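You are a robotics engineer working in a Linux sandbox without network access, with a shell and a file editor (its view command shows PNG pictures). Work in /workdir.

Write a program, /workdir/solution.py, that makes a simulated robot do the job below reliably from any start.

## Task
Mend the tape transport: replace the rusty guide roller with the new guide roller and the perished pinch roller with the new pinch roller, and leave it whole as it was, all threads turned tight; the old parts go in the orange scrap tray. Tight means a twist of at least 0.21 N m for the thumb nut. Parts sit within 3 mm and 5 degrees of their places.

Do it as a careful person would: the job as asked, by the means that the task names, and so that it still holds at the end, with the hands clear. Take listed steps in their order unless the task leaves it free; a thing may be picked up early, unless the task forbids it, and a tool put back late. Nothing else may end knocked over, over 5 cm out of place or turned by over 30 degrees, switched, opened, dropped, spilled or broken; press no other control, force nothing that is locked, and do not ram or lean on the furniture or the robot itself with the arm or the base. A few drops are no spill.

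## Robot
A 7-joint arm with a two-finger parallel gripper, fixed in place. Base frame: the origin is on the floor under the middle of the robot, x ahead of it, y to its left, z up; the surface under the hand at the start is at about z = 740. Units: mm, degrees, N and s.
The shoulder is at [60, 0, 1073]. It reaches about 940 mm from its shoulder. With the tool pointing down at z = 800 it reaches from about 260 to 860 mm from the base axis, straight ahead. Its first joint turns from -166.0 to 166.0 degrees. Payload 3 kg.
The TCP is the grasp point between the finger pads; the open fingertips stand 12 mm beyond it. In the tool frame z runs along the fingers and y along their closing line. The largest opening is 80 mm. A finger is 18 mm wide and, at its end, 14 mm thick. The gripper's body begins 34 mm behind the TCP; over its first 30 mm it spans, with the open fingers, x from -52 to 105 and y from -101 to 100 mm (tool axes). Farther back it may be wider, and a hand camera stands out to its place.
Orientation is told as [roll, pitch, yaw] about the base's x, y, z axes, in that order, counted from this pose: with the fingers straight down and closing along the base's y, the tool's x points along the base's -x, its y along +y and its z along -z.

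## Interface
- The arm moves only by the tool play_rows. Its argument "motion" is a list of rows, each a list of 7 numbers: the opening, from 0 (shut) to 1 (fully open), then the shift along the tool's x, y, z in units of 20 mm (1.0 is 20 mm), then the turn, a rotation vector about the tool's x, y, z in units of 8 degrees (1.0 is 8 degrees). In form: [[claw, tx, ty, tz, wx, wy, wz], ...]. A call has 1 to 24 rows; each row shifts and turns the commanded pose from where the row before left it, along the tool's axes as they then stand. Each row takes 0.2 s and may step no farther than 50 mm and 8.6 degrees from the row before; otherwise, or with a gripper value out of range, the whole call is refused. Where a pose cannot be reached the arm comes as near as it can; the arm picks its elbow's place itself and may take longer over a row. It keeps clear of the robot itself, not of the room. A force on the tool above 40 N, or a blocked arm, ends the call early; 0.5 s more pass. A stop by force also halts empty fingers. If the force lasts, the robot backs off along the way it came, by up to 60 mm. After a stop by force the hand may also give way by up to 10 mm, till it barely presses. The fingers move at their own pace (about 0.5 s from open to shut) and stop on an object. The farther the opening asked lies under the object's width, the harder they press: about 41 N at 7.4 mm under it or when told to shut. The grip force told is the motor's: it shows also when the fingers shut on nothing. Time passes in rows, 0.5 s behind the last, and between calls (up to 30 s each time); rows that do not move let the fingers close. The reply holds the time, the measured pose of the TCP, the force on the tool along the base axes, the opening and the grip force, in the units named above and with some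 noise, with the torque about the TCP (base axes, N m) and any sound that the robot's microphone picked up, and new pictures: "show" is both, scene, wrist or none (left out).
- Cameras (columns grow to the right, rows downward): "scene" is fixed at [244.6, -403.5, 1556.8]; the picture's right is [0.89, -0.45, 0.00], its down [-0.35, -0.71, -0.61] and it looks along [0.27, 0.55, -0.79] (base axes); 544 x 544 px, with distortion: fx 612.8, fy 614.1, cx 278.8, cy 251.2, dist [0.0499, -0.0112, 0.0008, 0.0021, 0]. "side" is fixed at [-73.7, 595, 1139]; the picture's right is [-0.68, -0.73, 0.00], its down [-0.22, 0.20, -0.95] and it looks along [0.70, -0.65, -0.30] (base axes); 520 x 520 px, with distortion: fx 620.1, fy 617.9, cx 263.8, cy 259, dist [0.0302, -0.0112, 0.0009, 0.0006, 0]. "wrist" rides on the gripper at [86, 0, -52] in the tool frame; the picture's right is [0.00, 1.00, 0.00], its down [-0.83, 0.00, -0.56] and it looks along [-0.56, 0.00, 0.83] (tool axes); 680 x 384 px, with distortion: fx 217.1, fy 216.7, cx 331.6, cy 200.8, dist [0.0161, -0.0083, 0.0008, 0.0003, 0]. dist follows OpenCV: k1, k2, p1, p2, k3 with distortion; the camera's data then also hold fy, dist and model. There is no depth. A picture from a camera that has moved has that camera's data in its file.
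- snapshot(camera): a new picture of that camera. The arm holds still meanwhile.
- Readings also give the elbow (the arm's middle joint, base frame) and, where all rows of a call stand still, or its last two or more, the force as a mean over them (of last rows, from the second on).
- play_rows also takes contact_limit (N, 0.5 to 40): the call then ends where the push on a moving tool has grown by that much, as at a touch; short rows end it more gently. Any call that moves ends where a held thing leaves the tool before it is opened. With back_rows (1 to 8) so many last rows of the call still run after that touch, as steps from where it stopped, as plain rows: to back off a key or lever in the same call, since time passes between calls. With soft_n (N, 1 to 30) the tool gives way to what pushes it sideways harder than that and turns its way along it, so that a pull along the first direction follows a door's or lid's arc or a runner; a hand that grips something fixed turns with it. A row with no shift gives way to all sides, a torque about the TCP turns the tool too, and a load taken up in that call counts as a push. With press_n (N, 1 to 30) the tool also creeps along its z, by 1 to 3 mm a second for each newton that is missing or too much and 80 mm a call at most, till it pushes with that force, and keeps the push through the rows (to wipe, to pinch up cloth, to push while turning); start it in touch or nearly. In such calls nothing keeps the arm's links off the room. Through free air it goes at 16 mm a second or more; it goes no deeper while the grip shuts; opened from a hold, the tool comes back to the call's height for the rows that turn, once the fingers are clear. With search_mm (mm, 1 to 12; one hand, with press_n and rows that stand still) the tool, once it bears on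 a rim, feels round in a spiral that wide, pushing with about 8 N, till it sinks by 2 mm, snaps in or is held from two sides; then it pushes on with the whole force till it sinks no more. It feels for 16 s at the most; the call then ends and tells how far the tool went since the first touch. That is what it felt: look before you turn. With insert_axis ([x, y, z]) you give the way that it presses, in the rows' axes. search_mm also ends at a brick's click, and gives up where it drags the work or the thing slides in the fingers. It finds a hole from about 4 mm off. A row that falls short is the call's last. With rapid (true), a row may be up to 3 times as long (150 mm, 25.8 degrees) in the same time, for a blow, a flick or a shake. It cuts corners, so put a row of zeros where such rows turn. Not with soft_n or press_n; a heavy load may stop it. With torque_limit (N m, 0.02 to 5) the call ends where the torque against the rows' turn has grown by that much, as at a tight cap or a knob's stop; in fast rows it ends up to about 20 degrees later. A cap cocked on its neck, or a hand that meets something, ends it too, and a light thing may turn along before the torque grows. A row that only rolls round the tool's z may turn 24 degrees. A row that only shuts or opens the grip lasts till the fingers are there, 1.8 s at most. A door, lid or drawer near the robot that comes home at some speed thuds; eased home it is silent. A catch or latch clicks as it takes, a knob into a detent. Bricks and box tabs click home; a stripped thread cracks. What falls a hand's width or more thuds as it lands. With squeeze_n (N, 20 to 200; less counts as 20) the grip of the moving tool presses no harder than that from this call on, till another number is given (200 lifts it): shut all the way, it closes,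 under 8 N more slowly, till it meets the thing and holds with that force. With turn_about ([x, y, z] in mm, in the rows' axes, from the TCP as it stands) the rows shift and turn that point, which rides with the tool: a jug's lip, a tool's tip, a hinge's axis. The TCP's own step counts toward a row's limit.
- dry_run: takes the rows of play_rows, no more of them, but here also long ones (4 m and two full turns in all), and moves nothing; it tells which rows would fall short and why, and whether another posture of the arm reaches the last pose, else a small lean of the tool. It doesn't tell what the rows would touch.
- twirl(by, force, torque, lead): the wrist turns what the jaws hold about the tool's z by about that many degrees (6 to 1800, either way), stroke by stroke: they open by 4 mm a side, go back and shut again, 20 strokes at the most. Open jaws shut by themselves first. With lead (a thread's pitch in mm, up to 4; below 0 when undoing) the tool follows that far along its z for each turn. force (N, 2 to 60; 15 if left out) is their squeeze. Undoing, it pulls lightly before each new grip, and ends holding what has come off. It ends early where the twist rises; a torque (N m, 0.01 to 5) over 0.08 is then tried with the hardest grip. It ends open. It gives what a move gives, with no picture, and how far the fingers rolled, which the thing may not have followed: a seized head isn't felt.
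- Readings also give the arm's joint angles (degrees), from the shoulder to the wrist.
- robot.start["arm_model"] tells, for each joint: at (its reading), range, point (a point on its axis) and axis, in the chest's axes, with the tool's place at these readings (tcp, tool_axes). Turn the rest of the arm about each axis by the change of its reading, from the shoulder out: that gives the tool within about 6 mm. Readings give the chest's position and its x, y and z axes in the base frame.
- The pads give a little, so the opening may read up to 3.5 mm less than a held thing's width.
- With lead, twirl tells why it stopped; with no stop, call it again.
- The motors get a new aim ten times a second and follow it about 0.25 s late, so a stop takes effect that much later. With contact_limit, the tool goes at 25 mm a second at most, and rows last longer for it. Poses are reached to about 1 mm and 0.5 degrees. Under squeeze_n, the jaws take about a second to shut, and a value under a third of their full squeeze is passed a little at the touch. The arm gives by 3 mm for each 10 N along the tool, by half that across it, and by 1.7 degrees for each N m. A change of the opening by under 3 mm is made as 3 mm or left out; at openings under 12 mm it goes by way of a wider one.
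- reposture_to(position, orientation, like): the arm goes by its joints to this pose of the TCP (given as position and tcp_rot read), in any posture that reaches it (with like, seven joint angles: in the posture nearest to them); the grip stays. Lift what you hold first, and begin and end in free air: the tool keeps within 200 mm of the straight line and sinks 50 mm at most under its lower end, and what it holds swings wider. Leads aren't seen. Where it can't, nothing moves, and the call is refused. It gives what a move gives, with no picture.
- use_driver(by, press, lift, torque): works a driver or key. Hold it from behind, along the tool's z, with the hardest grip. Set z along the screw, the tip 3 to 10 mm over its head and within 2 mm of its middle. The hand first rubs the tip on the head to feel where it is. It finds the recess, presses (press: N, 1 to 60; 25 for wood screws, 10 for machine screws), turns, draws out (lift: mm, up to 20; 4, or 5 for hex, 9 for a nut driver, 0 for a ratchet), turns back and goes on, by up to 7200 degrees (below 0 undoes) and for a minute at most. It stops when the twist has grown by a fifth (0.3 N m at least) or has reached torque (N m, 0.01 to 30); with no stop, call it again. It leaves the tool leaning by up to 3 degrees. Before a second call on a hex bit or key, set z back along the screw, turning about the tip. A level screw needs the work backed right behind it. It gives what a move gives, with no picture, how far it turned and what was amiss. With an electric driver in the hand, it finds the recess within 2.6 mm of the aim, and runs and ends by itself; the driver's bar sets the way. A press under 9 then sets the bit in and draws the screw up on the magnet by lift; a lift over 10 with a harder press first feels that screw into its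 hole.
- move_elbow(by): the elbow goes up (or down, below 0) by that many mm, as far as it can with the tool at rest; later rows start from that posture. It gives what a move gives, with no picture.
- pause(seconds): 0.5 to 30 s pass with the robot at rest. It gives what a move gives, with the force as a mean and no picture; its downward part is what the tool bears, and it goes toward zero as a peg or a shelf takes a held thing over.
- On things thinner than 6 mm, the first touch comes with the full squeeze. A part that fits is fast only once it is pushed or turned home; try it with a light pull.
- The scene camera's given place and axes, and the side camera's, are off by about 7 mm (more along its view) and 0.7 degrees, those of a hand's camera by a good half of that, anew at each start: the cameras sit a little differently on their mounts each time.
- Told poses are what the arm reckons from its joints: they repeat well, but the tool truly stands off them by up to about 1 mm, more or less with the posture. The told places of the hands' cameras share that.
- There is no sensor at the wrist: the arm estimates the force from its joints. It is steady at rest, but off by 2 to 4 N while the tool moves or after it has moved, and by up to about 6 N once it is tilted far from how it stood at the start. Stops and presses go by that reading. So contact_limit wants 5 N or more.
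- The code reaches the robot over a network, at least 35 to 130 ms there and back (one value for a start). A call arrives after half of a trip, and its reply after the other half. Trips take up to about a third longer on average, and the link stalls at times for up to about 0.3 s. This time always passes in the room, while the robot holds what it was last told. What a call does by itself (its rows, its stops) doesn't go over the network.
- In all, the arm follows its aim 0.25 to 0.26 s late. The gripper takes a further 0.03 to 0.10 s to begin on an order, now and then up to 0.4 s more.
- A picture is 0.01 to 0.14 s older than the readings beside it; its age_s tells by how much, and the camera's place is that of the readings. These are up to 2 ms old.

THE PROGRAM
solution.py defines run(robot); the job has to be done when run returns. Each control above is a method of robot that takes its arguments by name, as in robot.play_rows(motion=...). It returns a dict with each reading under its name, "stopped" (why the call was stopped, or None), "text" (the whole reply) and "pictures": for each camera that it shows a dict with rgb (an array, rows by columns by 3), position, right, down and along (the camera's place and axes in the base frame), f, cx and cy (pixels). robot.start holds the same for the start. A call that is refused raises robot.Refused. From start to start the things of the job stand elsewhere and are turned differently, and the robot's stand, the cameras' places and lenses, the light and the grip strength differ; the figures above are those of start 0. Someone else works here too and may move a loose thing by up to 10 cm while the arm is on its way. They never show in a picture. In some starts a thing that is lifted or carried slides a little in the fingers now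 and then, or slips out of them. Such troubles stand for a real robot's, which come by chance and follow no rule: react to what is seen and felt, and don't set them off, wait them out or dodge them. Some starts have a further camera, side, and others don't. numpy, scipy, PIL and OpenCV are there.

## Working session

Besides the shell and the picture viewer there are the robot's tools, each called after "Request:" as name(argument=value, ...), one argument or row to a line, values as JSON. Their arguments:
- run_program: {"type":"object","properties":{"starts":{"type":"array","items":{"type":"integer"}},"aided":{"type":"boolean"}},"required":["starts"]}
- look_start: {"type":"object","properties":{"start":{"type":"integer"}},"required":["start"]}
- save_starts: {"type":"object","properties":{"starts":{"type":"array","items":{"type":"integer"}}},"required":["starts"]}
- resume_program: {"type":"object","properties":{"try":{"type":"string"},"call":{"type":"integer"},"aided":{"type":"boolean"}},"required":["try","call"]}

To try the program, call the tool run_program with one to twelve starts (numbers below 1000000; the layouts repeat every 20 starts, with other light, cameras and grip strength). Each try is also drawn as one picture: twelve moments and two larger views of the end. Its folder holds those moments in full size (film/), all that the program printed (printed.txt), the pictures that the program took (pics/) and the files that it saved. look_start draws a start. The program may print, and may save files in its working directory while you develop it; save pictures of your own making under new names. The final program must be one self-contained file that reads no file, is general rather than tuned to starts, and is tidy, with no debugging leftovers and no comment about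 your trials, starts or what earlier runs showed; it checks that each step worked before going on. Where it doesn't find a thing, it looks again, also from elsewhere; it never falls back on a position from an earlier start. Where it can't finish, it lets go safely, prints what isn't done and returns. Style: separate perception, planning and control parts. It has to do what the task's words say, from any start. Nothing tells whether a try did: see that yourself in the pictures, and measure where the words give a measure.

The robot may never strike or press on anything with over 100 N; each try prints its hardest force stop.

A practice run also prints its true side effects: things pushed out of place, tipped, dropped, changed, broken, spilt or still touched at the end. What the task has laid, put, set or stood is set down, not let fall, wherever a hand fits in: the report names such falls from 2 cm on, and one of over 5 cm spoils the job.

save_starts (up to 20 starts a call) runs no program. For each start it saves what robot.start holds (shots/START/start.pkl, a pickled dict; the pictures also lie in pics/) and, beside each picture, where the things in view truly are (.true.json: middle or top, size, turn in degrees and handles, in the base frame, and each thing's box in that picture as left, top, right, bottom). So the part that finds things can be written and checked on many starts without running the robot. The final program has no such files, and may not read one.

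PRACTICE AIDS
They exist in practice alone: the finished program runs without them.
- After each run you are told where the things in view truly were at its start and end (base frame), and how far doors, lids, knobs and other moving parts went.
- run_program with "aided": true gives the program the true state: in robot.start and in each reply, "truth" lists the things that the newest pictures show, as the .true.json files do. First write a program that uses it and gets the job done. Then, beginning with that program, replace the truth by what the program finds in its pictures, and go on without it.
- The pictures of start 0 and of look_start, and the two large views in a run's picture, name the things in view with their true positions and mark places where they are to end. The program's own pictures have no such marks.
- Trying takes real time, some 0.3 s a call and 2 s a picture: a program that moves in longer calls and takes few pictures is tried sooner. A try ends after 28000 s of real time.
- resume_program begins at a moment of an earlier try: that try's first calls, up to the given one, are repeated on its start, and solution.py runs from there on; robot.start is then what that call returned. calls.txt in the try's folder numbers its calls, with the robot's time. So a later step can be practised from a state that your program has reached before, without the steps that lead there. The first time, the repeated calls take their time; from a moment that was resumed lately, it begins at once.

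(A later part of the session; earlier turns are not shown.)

```bash
cd /workdir; ls runs; grep -E '^(step|down|pause)' runs/*6_start0/printed.txt
```

```text
002_start0
003_start0
004_start0
005_start0
006_start0
006_start1
006_start10
006_start12
006_start16
006_start18
006_start2
006_start3
006_start4
006_start5
006_start7
006_start9
step 1 0.1 [-0.1 -0.1 -0.1] [-0.1, 0.0, -0.2]
step 1 0.1 [0. 0. 0.] [-0.1, 0.0, -0.2]
step 1 0.1 [0. 0. 0.] [-0.1, 0.0, -0.2]
step 1 0.2 [0. 0. 0.] [-0.1, 0.0, -0.2]
step 1 0.2 [0. 0. 0.] [-0.1, 0.0, -0.2]
step 1 -0.1 [0. 0. 0.] [-0.1, 0.0, -0.2]
step 1 -0.1 [0. 0. 0.] [-0.1, 0.0, -0.2]
step 1 -0.1 [0. 0. 0.] [-0.1, 0.0, -0.2]
step 1 -0.2 [0. 0. 0.] [-0.1, 0.0, -0.2]
step 1 -0.2 [0. 0. 0.] [-0.1, 0.0, -0.2]
step 1 0.4 [0. 0. 0.] [-0.1, 0.0, -0.2]
step 1 -0.4 [0. 0. 0.] [-0.1, 0.0, -0.2]
step 1 0.8 [0. 0. 0.] [-0.1, 0.0, -0.2]
step 1 -0.8 [0. 0. 0.] [-0.1, 0.0, -0.2]
step 2 0.1 [0. 0. 0.] [-0.1, 0.0, -0.2]
step 2 0.1 [0. 0. 0.] [-0.1, 0.0, -0.2]
step 2 0.1 [0. 0. 0.] [-0.1, 0.0, -0.2]
step 2 0.2 [0. 0. 0.] [-0.1, 0.0, -0.2]
step 2 0.2 [ 0.4  1.1 -0.2] [-0.1, 0.0, -0.2]
step 2 -0.1 [ 0.  -0.1  0. ] [-0.1, 0.0, -0.2]
step 2 -0.1 [0. 0. 0.] [-0.1, 0.0, -0.2]
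step 2 -0.1 [-0.6 -0.8  0.2] [-0.1, 0.0, -0.2]
step 2 -0.2 [0. 0. 0.] [-0.1, 0.0, -0.2]
step 2 -0.2 [0. 0. 0.] [-0.1, 0.0, -0.2]
step 2 0.4 [0. 0. 0.] [-0.1, 0.0, -0.2]
step 2 -0.4 [0. 0. 0.] [-0.1, 0.0, -0.2]
step 2 0.8 [0.6 0.9 0. ] [-0.1, 0.0, -0.2]
step 2 -0.8 [-0.4 -1.1 -0.2] [-0.1, 0.0, -0.2]
down 10 [ 0.   0.3 -5.4] [0.0, -0.1, -0.2] [-1.6, -1.6, 0.6]
down 10 [  0.2   0.2 -11.8] [-0.1, 0.0, -0.2] [-2.2, -1.0, 0.7]
down 10 [  0.2   0.3 -17.6] [-0.1, -0.1, -0.2] [-0.8, -2.3, 1.8]
pause [  0.    0.3 -17.6] [-0.1, 0.0, -0.2]
down 3 [ 0.2 -0.1 -6.7] [-0.1, 0.0, -0.2] [-1.5, -1.7, 3.1]
down 3 [  0.   -0.1 -12.1] [-0.1, 0.0, -0.2] [-2.7, -1.7, 0.6]
down 3 [  0.3   0.1 -17.9] [-0.1, -0.1, -0.2] [-0.1, -1.8, 1.8]
pause [  0.2   0.1 -18.1] [-0.1, 0.0, -0.2]
down 1 [ 0.2  0.  -6.6] [-0.1, 0.0, -0.2] [-2.3, -1.2, 1.0]
down 1 [ -0.2  -0.2 -12.7] [-0.1, 0.0, -0.2] [-2.5, -2.2, 1.9]
down 1 [  0.3  -0.2 -18.7] [-0.1, 0.0, -0.2] [-2.5, -1.8, 2.7]
pause [  0.3  -0.2 -18.6] [-0.1, 0.0, -0.2]
```

```bash
cd /workdir && ls -la . src dev runs && cat src/10_geometry.py
```

```text
.:
total 40
drwxr-xr-x  8 agent agent 4096 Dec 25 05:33 .
drwxr-xr-x 22 root  root  4096 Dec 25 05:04 ..
drwxr-xr-x  2 agent agent 4096 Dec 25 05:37 dev
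drwxr-xr-x  2 agent agent 4096 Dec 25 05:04 pics
drwxr-xr-x 18 agent agent 4096 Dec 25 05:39 runs
drwxr-xr-x 22 agent agent 4096 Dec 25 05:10 shots
-rw-r--r--  1 agent agent 5023 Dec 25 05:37 solution.py
drwxr-xr-x  2 agent agent 4096 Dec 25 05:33 src
drwxr-xr-x  3 agent agent 4096 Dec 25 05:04 start0

dev:
total 60
drwxr-xr-x 2 agent agent 4096 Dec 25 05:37 .
drwxr-xr-x 8 agent agent 4096 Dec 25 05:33 ..
-rw-r--r-- 1 agent agent 2364 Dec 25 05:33 core.py
-rw-r--r-- 1 agent agent  930 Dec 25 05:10 crop0.py
-rw-r--r-- 1 agent agent 2477 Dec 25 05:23 e1.py
-rw-r--r-- 1 agent agent 1896 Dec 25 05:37 e2.py
-rw-r--r-- 1 agent agent 1718 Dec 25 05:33 g1.py
-rw-r--r-- 1 agent agent 2768 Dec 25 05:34 g2.py
-rw-r--r-- 1 agent agent 1193 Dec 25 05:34 g3.py
-rw-r--r-- 1 agent agent 3419 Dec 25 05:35 g4.py
-rw-r--r-- 1 agent agent 3346 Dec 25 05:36 g5.py
-rw-r--r-- 1 agent agent 1250 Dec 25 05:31 geo0.py
-rw-r--r-- 1 agent agent 3127 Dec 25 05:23 lib.py
-rw-r--r-- 1 agent agent  810 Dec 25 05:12 mont.py
-rw-r--r-- 1 agent agent  256 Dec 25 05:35 mount.npy

runs:
total 72
drwxr-xr-x 18 agent agent 4096 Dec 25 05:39 .
drwxr-xr-x  8 agent agent 4096 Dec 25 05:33 ..
drwxr-xr-x  4 agent agent 4096 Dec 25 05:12 002_start0
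drwxr-xr-x  4 agent agent 4096 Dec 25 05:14 003_start0
drwxr-xr-x  4 agent agent 4096 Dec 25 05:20 004_start0
drwxr-xr-x  4 agent agent 4096 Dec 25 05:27 005_start0
drwxr-xr-x  4 agent agent 4096 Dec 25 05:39 006_start0
drwxr-xr-x  4 agent agent 4096 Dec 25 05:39 006_start1
drwxr-xr-x  4 agent agent 4096 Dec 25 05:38 006_start10
drwxr-xr-x  4 agent agent 4096 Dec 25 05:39 006_start12
drwxr-xr-x  4 agent agent 4096 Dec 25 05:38 006_start16
drwxr-xr-x  4 agent agent 4096 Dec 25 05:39 006_start18
drwxr-xr-x  4 agent agent 4096 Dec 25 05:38 006_start2
drwxr-xr-x  4 agent agent 4096 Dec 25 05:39 006_start3
drwxr-xr-x  4 agent agent 4096 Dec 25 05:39 006_start4
drwxr-xr-x  4 agent agent 4096 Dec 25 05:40 006_start5
drwxr-xr-x  4 agent agent 4096 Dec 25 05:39 006_start7
drwxr-xr-x  4 agent agent 4096 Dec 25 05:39 006_start9

src:
total 32
drwxr-xr-x 2 agent agent 4096 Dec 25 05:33 .
drwxr-xr-x 8 agent agent 4096 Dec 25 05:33 ..
-rw-r--r-- 1 agent agent 2537 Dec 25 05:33 10_geometry.py
-rw-r--r-- 1 agent agent 9039 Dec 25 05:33 20_shapes.py
-rw-r--r-- 1 agent agent 4872 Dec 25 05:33 40_view.py
"""Mend the tape transport: swap both rollers, refit the bridge and tighten the thumb nut.

Lengths are in mm, angles in degrees, forces in N. Poses are 4 x 4 matrices.
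The file has five parts: geometry, models of the things, perception, planning and control;
the job itself comes last.
"""
from collections import namedtuple

import cv2
import numpy as np
from scipy.spatial.transform import Rotation

# ======================================================================================
# Geometry
# ======================================================================================

UP = np.array([0.0, 0.0, 1.0])
TOOL_DOWN = np.diag([-1.0, 1.0, -1.0])


def frame(position=(0, 0, 0), rotation=None):
    pose = np.eye(4)
    pose[:3, 3] = position
    if rotation is not None:
        pose[:3, :3] = rotation
    return pose


def turn(vector):
    """The rotation matrix of a rotation vector in degrees."""
    return cv2.Rodrigues(np.radians(np.asarray(vector, float)))[0]


def turn_vector(rotation):
    return Rotation.from_matrix(rotation).as_rotvec(degrees=True)


def about_z(angle):
    return turn([0, 0, angle])


def inverse(pose):
    return frame(-pose[:3, :3].T @ pose[:3, 3], pose[:3, :3].T)


def place(pose, points):
    return np.asarray(points, float) @ pose[:3, :3].T + pose[:3, 3]


def shifted(pose, step):
    return frame(pose[:3, 3] + step, pose[:3, :3])


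def raised(pose, height):
    return shifted(pose, height * UP)


def unit(vectors):
    return vectors / np.maximum(np.linalg.norm(vectors, axis=-1, keepdims=True), 1e-9)


def wrap(angle):
    return (angle + 180.0) % 360.0 - 180.0


def bearing(vector):
    return float(np.degrees(np.arctan2(vector[1], vector[0])))


def heading(angle):
    return about_z(angle)[:, 0]


def angle_between(a, b):
    return float(np.degrees(np.arccos(np.clip(unit(a) @ unit(b), -1, 1))))


def turn_onto(a, b):
    """The smallest rotation that takes direction a to direction b."""
    axis = np.cross(a, b)
    if np.linalg.norm(axis) < 1e-9:
        axis = np.cross(a, [0.6, 0.8, 0.001])
    return turn(unit(axis) * angle_between(a, b))


def tilt_of(pose):
    return angle_between(pose[:3, 2], UP)


def flat_distance(a, b):
    return float(np.hypot(a[0] - b[0], a[1] - b[1]))


def tool_pose(position, yaw, pitch=0.0):
    """The tool pointing down; at yaw 0 the camera is on its -x side, and pitch raises it."""
    return frame(position, about_z(yaw) @ turn([0, pitch, 0]) @ TOOL_DOWN)


def yaw_of(tool):
    return bearing(tool[:3, 1]) - 90.0
```

```bash
cd /workdir && cat src/20_shapes.py src/40_view.py && cat dev/core.py dev/mont.py dev/lib.py
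```

```text
# ======================================================================================
# Models of the things
# ======================================================================================

# What sets the inner side of an edge apart from the outer one.
ANY, DARKER, REDDER, YELLOWER, LIGHTER = range(5)

Edges = namedtuple("Edges", "points tangents outward cue facing")


def join_edges(pieces):
    return Edges(*(np.concatenate(column) for column in zip(*pieces)))


def crease(points, tangents, face_a, face_b, eye, cue):
    """Edge samples between two faces; the cue holds only where they form an outline."""
    points, tangents, face_a, face_b = np.broadcast_arrays(points, tangents, face_a, face_b)
    sees_a = ((eye - points) * face_a).sum(1) > 0
    sees_b = ((eye - points) * face_b).sum(1) > 0
    return Edges(points, tangents, unit(face_a + face_b), np.where(sees_a & sees_b, ANY, cue),
                 sees_a | sees_b)


def spokes(radius, spacing=1.6):
    count = max(12, int(2 * np.pi * round(radius) / spacing))
    angles = np.linspace(0, 2 * np.pi, count, endpoint=False)
    return np.stack([np.cos(angles), np.sin(angles), np.zeros(count)], 1)


def along(a, b, spacing):
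    """Points on the segment from a to b that stay clear of its ends."""
    a, b = np.asarray(a, float), np.asarray(b, float)
    count = max(3, int(round(np.linalg.norm(b - a)) / spacing))
    return a + np.outer((np.arange(count) + 1) / (count + 1), b - a)


class Cylinder:
    """A solid round a vertical axis."""

    def __init__(self, radius, bottom, top, material, at=(0, 0), cue=ANY, rims=True):
        self.radius, self.bottom, self.top = radius, bottom, top
        self.material, self.cue, self.rims = material, cue, rims
        self.at = np.array([*at, 0.0])

    def edges(self, eye):
        pieces = []
        radial = spokes(self.radius)
        for height, side in ((self.top, UP), (self.bottom, -UP)) if self.rims else ():
            rim = self.at + self.radius * radial + height * UP
            pieces.append(crease(rim, np.cross(UP, radial), radial, side, eye, self.cue))
        to_eye = eye - self.at
        reach = np.hypot(*to_eye[:2])
        spread = np.degrees(np.arccos(min(1.0, self.radius / max(reach, 1e-6))))
        for sign in (-1, 1):
            out = heading(bearing(to_eye) + sign * spread)
            foot = self.at + self.radius * out
            line = along(foot + self.bottom * UP, foot + self.top * UP, 2.0)
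            ones = np.ones((len(line), 1))
            useful = reach > 1.5 * self.radius and self.top - self.bottom > 5
            pieces.append(Edges(line, ones * UP, ones * out, np.full(len(line), self.cue),
                                np.full(len(line), useful)))
        return join_edges(pieces)

    def surface(self):
        """Points on the faces, with their normals."""
        radial = spokes(self.radius, 6.0)
        points, normals = [], []
        for share in (0.3, 0.7) if self.top - self.bottom > 5 else ():
            points.append(self.radius * radial + (self.bottom + share * (self.top - self.bottom)) * UP)
            normals.append(radial)
        for height, side in ((self.top, UP), (self.bottom, -UP)):
            for share in (0.6, 0.8):
                points.append(share * self.radius * radial + height * UP)
                normals.append(np.broadcast_to(side, radial.shape))
        return self.at + np.concatenate(points), np.concatenate(normals)

    def blocks(self, points, eye, margin):
        """Whether the line from each point to the eye passes through the solid."""
        start, step = points - self.at, eye - points
        near, far = slab(start[:, 2], step[:, 2], self.bottom - margin, self.top + margin)
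        a = np.maximum((step[:, :2] ** 2).sum(1), 1e-9)
        b = (start[:, :2] * step[:, :2]).sum(1)
        c = (start[:, :2] ** 2).sum(1) - (self.radius + margin) ** 2
        root = np.sqrt(np.maximum(b * b - a * c, 0))
        return (np.maximum(np.maximum(near, (-b - root) / a), 0)
                < np.minimum(np.minimum(far, (root - b) / a), 1))

    def distance(self, points):
        """Distance of points from the solid, negative inside."""
        radial = np.hypot(*(points - self.at)[..., :2].T) - self.radius
        axial = np.maximum(self.bottom - points[..., 2], points[..., 2] - self.top)
        return outside(np.stack([radial, axial], -1))


class Box:
    def __init__(self, low, high, material, cue=ANY, spacing=3.0):
        self.low, self.high = np.array(low, float), np.array(high, float)
        self.material, self.cue, self.spacing = material, cue, spacing

    def edges(self, eye):
        pieces = []
        axes = np.eye(3)
        for i, j, k in ((0, 1, 2), (1, 2, 0), (2, 0, 1)):
            for sign_j, sign_k in ((-1, -1), (-1, 1), (1, -1), (1, 1)):
                a = np.where(sign_j * axes[j] + sign_k * axes[k] > 0, self.high, self.low)
                line = along(a, a + axes[i] * (self.high - self.low), self.spacing)
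                piece = crease(line, axes[i], sign_j * axes[j], sign_k * axes[k], eye, self.cue)
                pieces.append(piece._replace(facing=piece.facing & (self.high[i] - self.low[i] > 6)))
        return join_edges(pieces)

    def surface(self):
        size = self.high - self.low
        inner = [np.linspace(0, 1, max(2, int(length / 7)) + 2)[1:-1] for length in size]
        points, normals = [], []
        for axis in range(3):
            for end in (0, 1):
                shares = [[end] if i == axis else inner[i] for i in range(3)]
                grid = np.stack(np.meshgrid(*shares), -1).reshape(-1, 3)
                points.append(self.low + grid * size)
                normals.append(np.broadcast_to(np.eye(3)[axis] * (2 * end - 1), grid.shape))
        return np.concatenate(points), np.concatenate(normals)

    def blocks(self, points, eye, margin):
        near, far = slab(points, eye - points, self.low - margin, self.high + margin)
        return np.maximum(near.max(1), 0) < np.minimum(far.min(1), 1)

    def distance(self, points):
        return outside(np.maximum(self.low - points, points - self.high))


def slab(start, step, low, high):
    """The stretch of start + t * step that lies between low and high."""
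    step = np.where(np.abs(step) < 1e-9, 1e-9, step)
    a, b = (low - start) / step, (high - start) / step
    return np.minimum(a, b), np.maximum(a, b)


def outside(excess):
    return np.linalg.norm(np.maximum(excess, 0), axis=-1) + np.minimum(excess.max(-1), 0)


class Mark:
    """A flat outline on a face, such as a hole or a label."""

    def __init__(self, points, outward, normal, cue):
        self.points, self.normal, self.cue = points, np.asarray(normal, float), cue
        self.outward = np.broadcast_to(np.asarray(outward, float), points.shape)

    def edges(self, eye):
        return Edges(self.points, np.cross(self.normal, self.outward), self.outward,
                     np.full(len(self.points), self.cue),
                     unit(eye - self.points) @ self.normal > 0.15)


def hole(radius, centre, normal=UP):
    radial = spokes(radius, 1.0)
    return Mark(centre + radius * radial, radial, normal, DARKER)


def rectangle(centre, length, width, cue, spacing=1.5, corner=0.5):
    """The four sides of a level rectangle, without its corners."""
    x, y = np.array([1.0, 0, 0]), np.array([0, 1.0, 0])
    sides = []
    for out, half, run, span in ((x, length / 2, y, width / 2), (y, width / 2, x, length / 2)):
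        for sign in (-1, 1):
            middle = centre + sign * half * out
            line = along(middle - (span - corner) * run, middle + (span - corner) * run, spacing)
            sides.append(Mark(line, sign * out, UP, cue))
    return sides


class Shape:
    """A rigid thing: its solids, and the outlines that a picture is matched with."""

    def __init__(self, name, solids, marks=(), outlined=None):
        self.name, self.solids = name, list(solids)
        self.outlines = list(marks) + (self.solids if outlined is None else list(outlined))

    def blocks(self, points, eye, margin):
        hit = np.zeros(len(points), bool)
        for solid in self.solids:
            hit |= solid.blocks(points, eye, margin)
        return hit

    def edges(self, eye):
        """All edge samples; `facing` tells which of them the eye can see."""
        edges = join_edges([outline.edges(eye) for outline in self.outlines])
        hidden = self.blocks(edges.points + 0.1 * edges.outward, eye, -0.15)
        return edges._replace(facing=edges.facing & ~hidden)

    def patches(self, eye):
        """Visible points of the surface, for each material."""
        for solid in self.solids:
            points, normals = solid.surface()
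            seen = (unit(eye - points) * normals).sum(1) > 0.25
            seen &= ~self.blocks(points + 0.3 * normals, eye, -0.1)
            yield solid.material, points[seen]

    def distance(self, points):
        return np.min([solid.distance(points) for solid in self.solids], axis=0)


# ======================================================================================
# Perception
# ======================================================================================

# Colour weights that give each cue's contrast, indexed by the cue.
CUE_WEIGHTS = np.array([[0, 0, 0], [-0.33, -0.34, -0.33], [0.8, -0.5, -0.3], [0.45, 0.3, -0.75],
                        [0.33, 0.34, 0.33]], np.float32)


def sample(image, pixels):
    """Bilinear samples of an image at an array of pixels."""
    flat = np.asarray(pixels, np.float32).reshape(-1, 2)
    padded = np.concatenate([flat, np.zeros((1024 - len(flat) % 1024, 2), np.float32)])
    values = cv2.remap(image, padded.reshape(-1, 1024, 2), None, cv2.INTER_LINEAR,
                       borderMode=cv2.BORDER_REPLICATE)
    values = values.reshape(-1, *image.shape[2:])[:len(flat)]
    return values.reshape(*np.shape(pixels)[:-1], *image.shape[2:])


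class View:
    """A picture with its camera."""

    def __init__(self, picture, correction=None):
        axes = np.array([picture["right"], picture["down"], picture["along"]], float).T
        self.told = frame(picture["position"], Rotation.from_matrix(axes).as_matrix())
        self.pose = self.told if correction is None else self.told @ correction
        self.focal = np.array([picture["f"], picture.get("fy", picture["f"])], float)
        self.centre = np.array([picture["cx"], picture["cy"]], float)
        self.lens = np.array(picture.get("dist", np.zeros(5)), float)
        self.image = cv2.GaussianBlur(np.asarray(picture["rgb"], np.float32), (0, 0), 0.6)
        self.size = np.array(self.image.shape[1::-1])
        self.in_front = []      # (shape, pose) of things known to hide part of the picture

    @property
    def eye(self):
        return self.pose[:3, 3]

    def pixels(self, points):
        """Where points, given in the camera's own frame, show."""
        depth = np.maximum(points[..., 2], 1.0)
        x, y = points[..., 0] / depth, points[..., 1] / depth
        k1, k2, p1, p2, k3 = self.lens
        r2 = np.minimum(x * x + y * y, 4.0)
        radial = 1 + r2 * (k1 + r2 * (k2 + r2 * k3))
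        bent = np.stack([x * radial + 2 * p1 * x * y + p2 * (r2 + 2 * x * x),
                         y * radial + p1 * (r2 + 2 * y * y) + 2 * p2 * x * y], -1)
        return bent * self.focal + self.centre

    def project(self, points):
        return self.pixels(place(inverse(self.pose), points))

    def contains(self, pixels, margin=2):
        return ((pixels >= margin) & (pixels <= self.size - 1 - margin)).all(-1)

    def hides(self, points, margin=1.0):
        hit = np.zeros(len(points), bool)
        for shape, pose in self.in_front:
            back = inverse(pose)
            hit |= shape.blocks(place(back, points), place(back, self.eye), margin)
        return hit

    def visible_edges(self, shape, pose):
        """The shape's edge samples in sight: their indices, data, pixels and pixel normals."""
        edges = shape.edges(place(inverse(pose), self.eye))
        index = np.flatnonzero(edges.facing)
        index = index[~self.hides(place(pose, edges.points[index]))]
        edges = Edges(*(column[index] for column in edges))
        at, ahead, beside = self.project(place(pose, np.stack(
            [edges.points, edges.points + 0.2 * edges.tangents, edges.points + 0.2 * edges.outward])))
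        normals = unit(ahead - at)[:, ::-1] * [1, -1]
        normals *= np.where(((beside - at) * normals).sum(1) < 0, -1, 1)[:, None]
        keep = self.contains(at, 4)
        return index[keep], Edges(*(column[keep] for column in edges)), at[keep], normals[keep]

    def find_edges(self, at, normals, cues, reach):
        """Offset along each normal to the best nearby edge, and that edge's contrast."""
        steps = np.arange(-np.ceil(reach) - 1, np.ceil(reach) + 1.1, 0.5)
        line = at[:, None] + steps[None, :, None] * normals[:, None]
        sideways = (normals[:, ::-1] * [1, -1])[:, None]
        profile = sum(sample(self.image, line + k * sideways) for k in (-1, 0, 1)) / 3
        fall = profile[:, :-2] - profile[:, 2:]
        contrast = np.where((cues == ANY)[:, None], np.linalg.norm(fall, axis=2) / np.sqrt(3),
                            (fall * CUE_WEIGHTS[cues][:, None]).sum(2))
        before, middle, after = contrast[:, :-2], contrast[:, 1:-1], contrast[:, 2:]
        offsets = steps[2:-2]
        merit = np.where((middle >= before) & (middle >= after), np.sqrt(np.maximum(middle, 0)), 0)
        merit = merit * np.exp(-0.5 * (offsets / (0.8 * reach)) ** 2)
        best = (np.arange(len(at)), merit.argmax(1))
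        bend = np.minimum(before[best] - 2 * middle[best] + after[best], -1e-6)
        fine = np.clip(0.25 * (before[best] - after[best]) / bend, -0.25, 0.25)
        return offsets[best[1]] + fine, np.where(merit[best] > 0, middle[best], 0)

import glob,os
_src=''.join(open(f).read() for f in sorted(glob.glob('/workdir/src/*.py')))
exec(compile(_src,'solution_dev','exec'))
import pickle,json,sys
def overlay(view,items,scale=3,crop=None,pad=25):
    im=cv2.resize(np.clip(view.image,0,255).astype(np.uint8)[:,:,::-1],None,fx=scale,fy=scale,interpolation=cv2.INTER_CUBIC)
    allp=[]
    for shape,pose in items:
        i,e,at,n=view.visible_edges(shape,pose)
        allp.append(at)
        for p,c in zip(at,e.cue):
            cv2.circle(im,tuple(np.round(((p+.5)*scale-.5)*16).astype(int)),12,[(255,255,0),(0,255,0),(255,0,255),(255,0,0),(0,0,255)][c],-1,cv2.LINE_AA,4)
    if crop=='auto':
        a=np.concatenate(allp)
        if len(a)==0: return im[:50,:50]
        crop=(*np.maximum(a.min(0)-pad,0).astype(int),*(a.max(0)+pad).astype(int))
    if crop: im=im[crop[1]*scale:crop[3]*scale,crop[0]*scale:crop[2]*scale]
    return im
def geofit(views,build,x0,reaches=(6,4,3,2,1.5,1.5),sig=None,corr=None,verbose=True):
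    """build(x) -> (correction, [(view index, shape, pose)])"""
    from scipy.optimize import least_squares
    x=np.array(x0,float); x0=x.copy(); sig=np.full(len(x),10.) if sig is None else np.array(sig,float)
    for reach in reaches:
        C,items=build(x); M=[]
        for k,shape,pose in items:
            v=views[k]; v.pose=v.told@C
            idx,e,at,n=v.visible_edges(shape,pose)
            off,st=v.find_edges(at,n,e.cue,reach)
            M.append((idx,at+off[:,None]*n,n,st/np.sqrt(st*st+64),shape.edges(place(inverse(pose),v.eye)).points.shape))
        def res(x):
            C,items=build(x); out=[]
            for (k,shape,pose),(idx,tg,n,w,shp) in zip(items,M):
                v=views[k]; v.pose=v.told@C
                P=np.concatenate([o.edges(place(inverse(pose),v.eye)).points for o in shape.outlines])
                assert P.shape==shp
                out.append(((v.project(place(pose,P[idx]))-tg)*n).sum(1)*w)
            return out
        for it in range(2):
            r=np.concatenate(res(x)); J=np.stack([(np.concatenate(res(x+1e-3*d))-r)/1e-3 for d in np.eye(len(x))],1)
            w=1/(1+(r/(0.25*reach))**2)**2
            x=x-np.linalg.solve(J.T@(J*w[:,None])+np.diag(1/sig**2),J.T@(w*r)+(x-x0)/sig**2) if it==0 else x
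            break
        if verbose: print(reach,'med',np.round(np.median(np.abs(r)),3),len(r))
    return x
import sys,cv2,numpy as np
def mont(files,out,cols=2,scale=1.0,crop=None):
    ims=[]
    for f in files:
        im=cv2.imread(f) if isinstance(f,str) else f
        if crop: im=im[crop[1]:crop[3],crop[0]:crop[2]]
        im=cv2.resize(im,None,fx=scale,fy=scale,interpolation=cv2.INTER_CUBIC)
        if isinstance(f,str): cv2.putText(im,'/'.join(f.split('/')[-3::2]),(3,14),0,0.45,(0,255,255),1)
        ims.append(im)
    H=max(i.shape[0] for i in ims);W=max(i.shape[1] for i in ims)
    ims=[cv2.copyMakeBorder(i,0,H-i.shape[0],0,W-i.shape[1],0) for i in ims]
    while len(ims)%cols: ims.append(np.zeros_like(ims[0]))
    cv2.imwrite(out,np.vstack([np.hstack(ims[i:i+cols]) for i in range(0,len(ims),cols)]))
if __name__=='__main__':
    mont(sys.argv[4:],sys.argv[1],int(sys.argv[2]),float(sys.argv[3]))
import numpy as np, pickle, cv2
from scipy.spatial.transform import Rotation as Rot
R0=np.diag([-1.,1.,-1.])
def rot_of(rpy): return Rot.from_euler('xyz',rpy,degrees=True).as_matrix()@R0
def rpy_of(R): return Rot.from_matrix(R@R0).as_euler('xyz',degrees=True)
def down(yaw,pitch=0,roll=0): return rot_of([roll,pitch,yaw])
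class Arm:
    def __init__(s,robot):
        s.r=robot; s.last=robot.start; s.claw=min(1,robot.start['grip_width']/80); s.sync(); s.log=[]
    def sync(s):
        s.p=np.array(s.last['position'],float); s.R=rot_of(s.last['tcp_rot'])
    def rows(s,p,R,claw,step=45,turn=8,n=None):
        rv=Rot.from_matrix(s.R.T@R).as_rotvec(degrees=True)
        n=n or max(1,int(np.ceil(np.linalg.norm(p-s.p)/step)),int(np.ceil(np.linalg.norm(rv)/turn)))
        out=[];Rc=s.R.copy(); d=(p-s.p)/n
        for i in range(n):
            out.append([claw,*(Rc.T@d/20),*(rv/n/8)])
            Rc=Rc@Rot.from_rotvec(rv/n,degrees=True).as_matrix()
        return [[float(v) for v in r] for r in out]
    def go(s,p=None,R=None,claw=None,step=45,turn=8,n=None,hold=0,tag='',**kw):
        s.sync()
        p=s.p if p is None else np.array(p,float); R=s.R if R is None else R
        if claw is not None: s.claw=claw
        rows=s.rows(p,R,s.claw,step,turn,n)+[[s.claw,0,0,0,0,0,0]]*hold
        for i in range(0,len(rows),24):
            s.last=s.r.play_rows(motion=rows[i:i+24],**kw)
            if s.last['stopped']: break
        s.say(tag,p); return s.last
    def say(s,tag,p=None):
        L=s.last
        skip=("joints allow a turn about the tool's z of",'stops so far')
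        L={k:v for k,v in L.items() if k not in skip}
        print(tag,'t',L['time_s'],'aim',None if p is None else np.round(p,1),'pos',L['position'],L['tcp_rot'],'F',L['ft_force'],'T',L['torque'],'w',L['grip_width'],L['grip_force'],'stop',L['stopped'],{k:v for k,v in L.items() if k not in('time_s','position','tcp_rot','ft_force','torque','grip_width','grip_force','stopped','text','pictures','joint angles','elbow','chest position','chest axes','truth')})
    def snap(s,cam='wrist',tag=''):
        r=s.r.snapshot(camera=cam)
        s.log.append(dict(tag=tag,cam=cam,pic=r['pictures'][cam],position=r.get('position',s.last['position']),tcp_rot=r.get('tcp_rot',s.last['tcp_rot']),w=r.get('grip_width'),truth=r.get('truth')))
        return r
    def save(s,name='log.pkl'): pickle.dump(s.log,open(name,'wb'))

    def truth(s,name):
        r=s.r.snapshot(camera='scene')
        t=[t for t in r['truth'] if t['name']==name]
        print('   TRUTH',[(x['name'],x['centre'],x['yaw'],x['tilt']) for x in t]); return t[0] if t else None
    def grip(s,claw,n=4,**kw):
        s.claw=claw; s.last=s.r.play_rows(motion=[[claw,0,0,0,0,0,0]]*n,**kw); s.say('grip')
    def play(s,rows,tag='',**kw):
        s.last=s.r.play_rows(motion=[[float(v) for v in r] for r in rows],**kw); s.claw=rows[-1][0]; s.say(tag); return s.last
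    def settle(s,p,R,n=3,tol=0.25):
        for i in range(n):
            s.sync()
            if np.linalg.norm(s.p-p)<tol and Rot.from_matrix(s.R.T@R).magnitude()<0.003: break
            s.go(p,R,tag='  settle')
```

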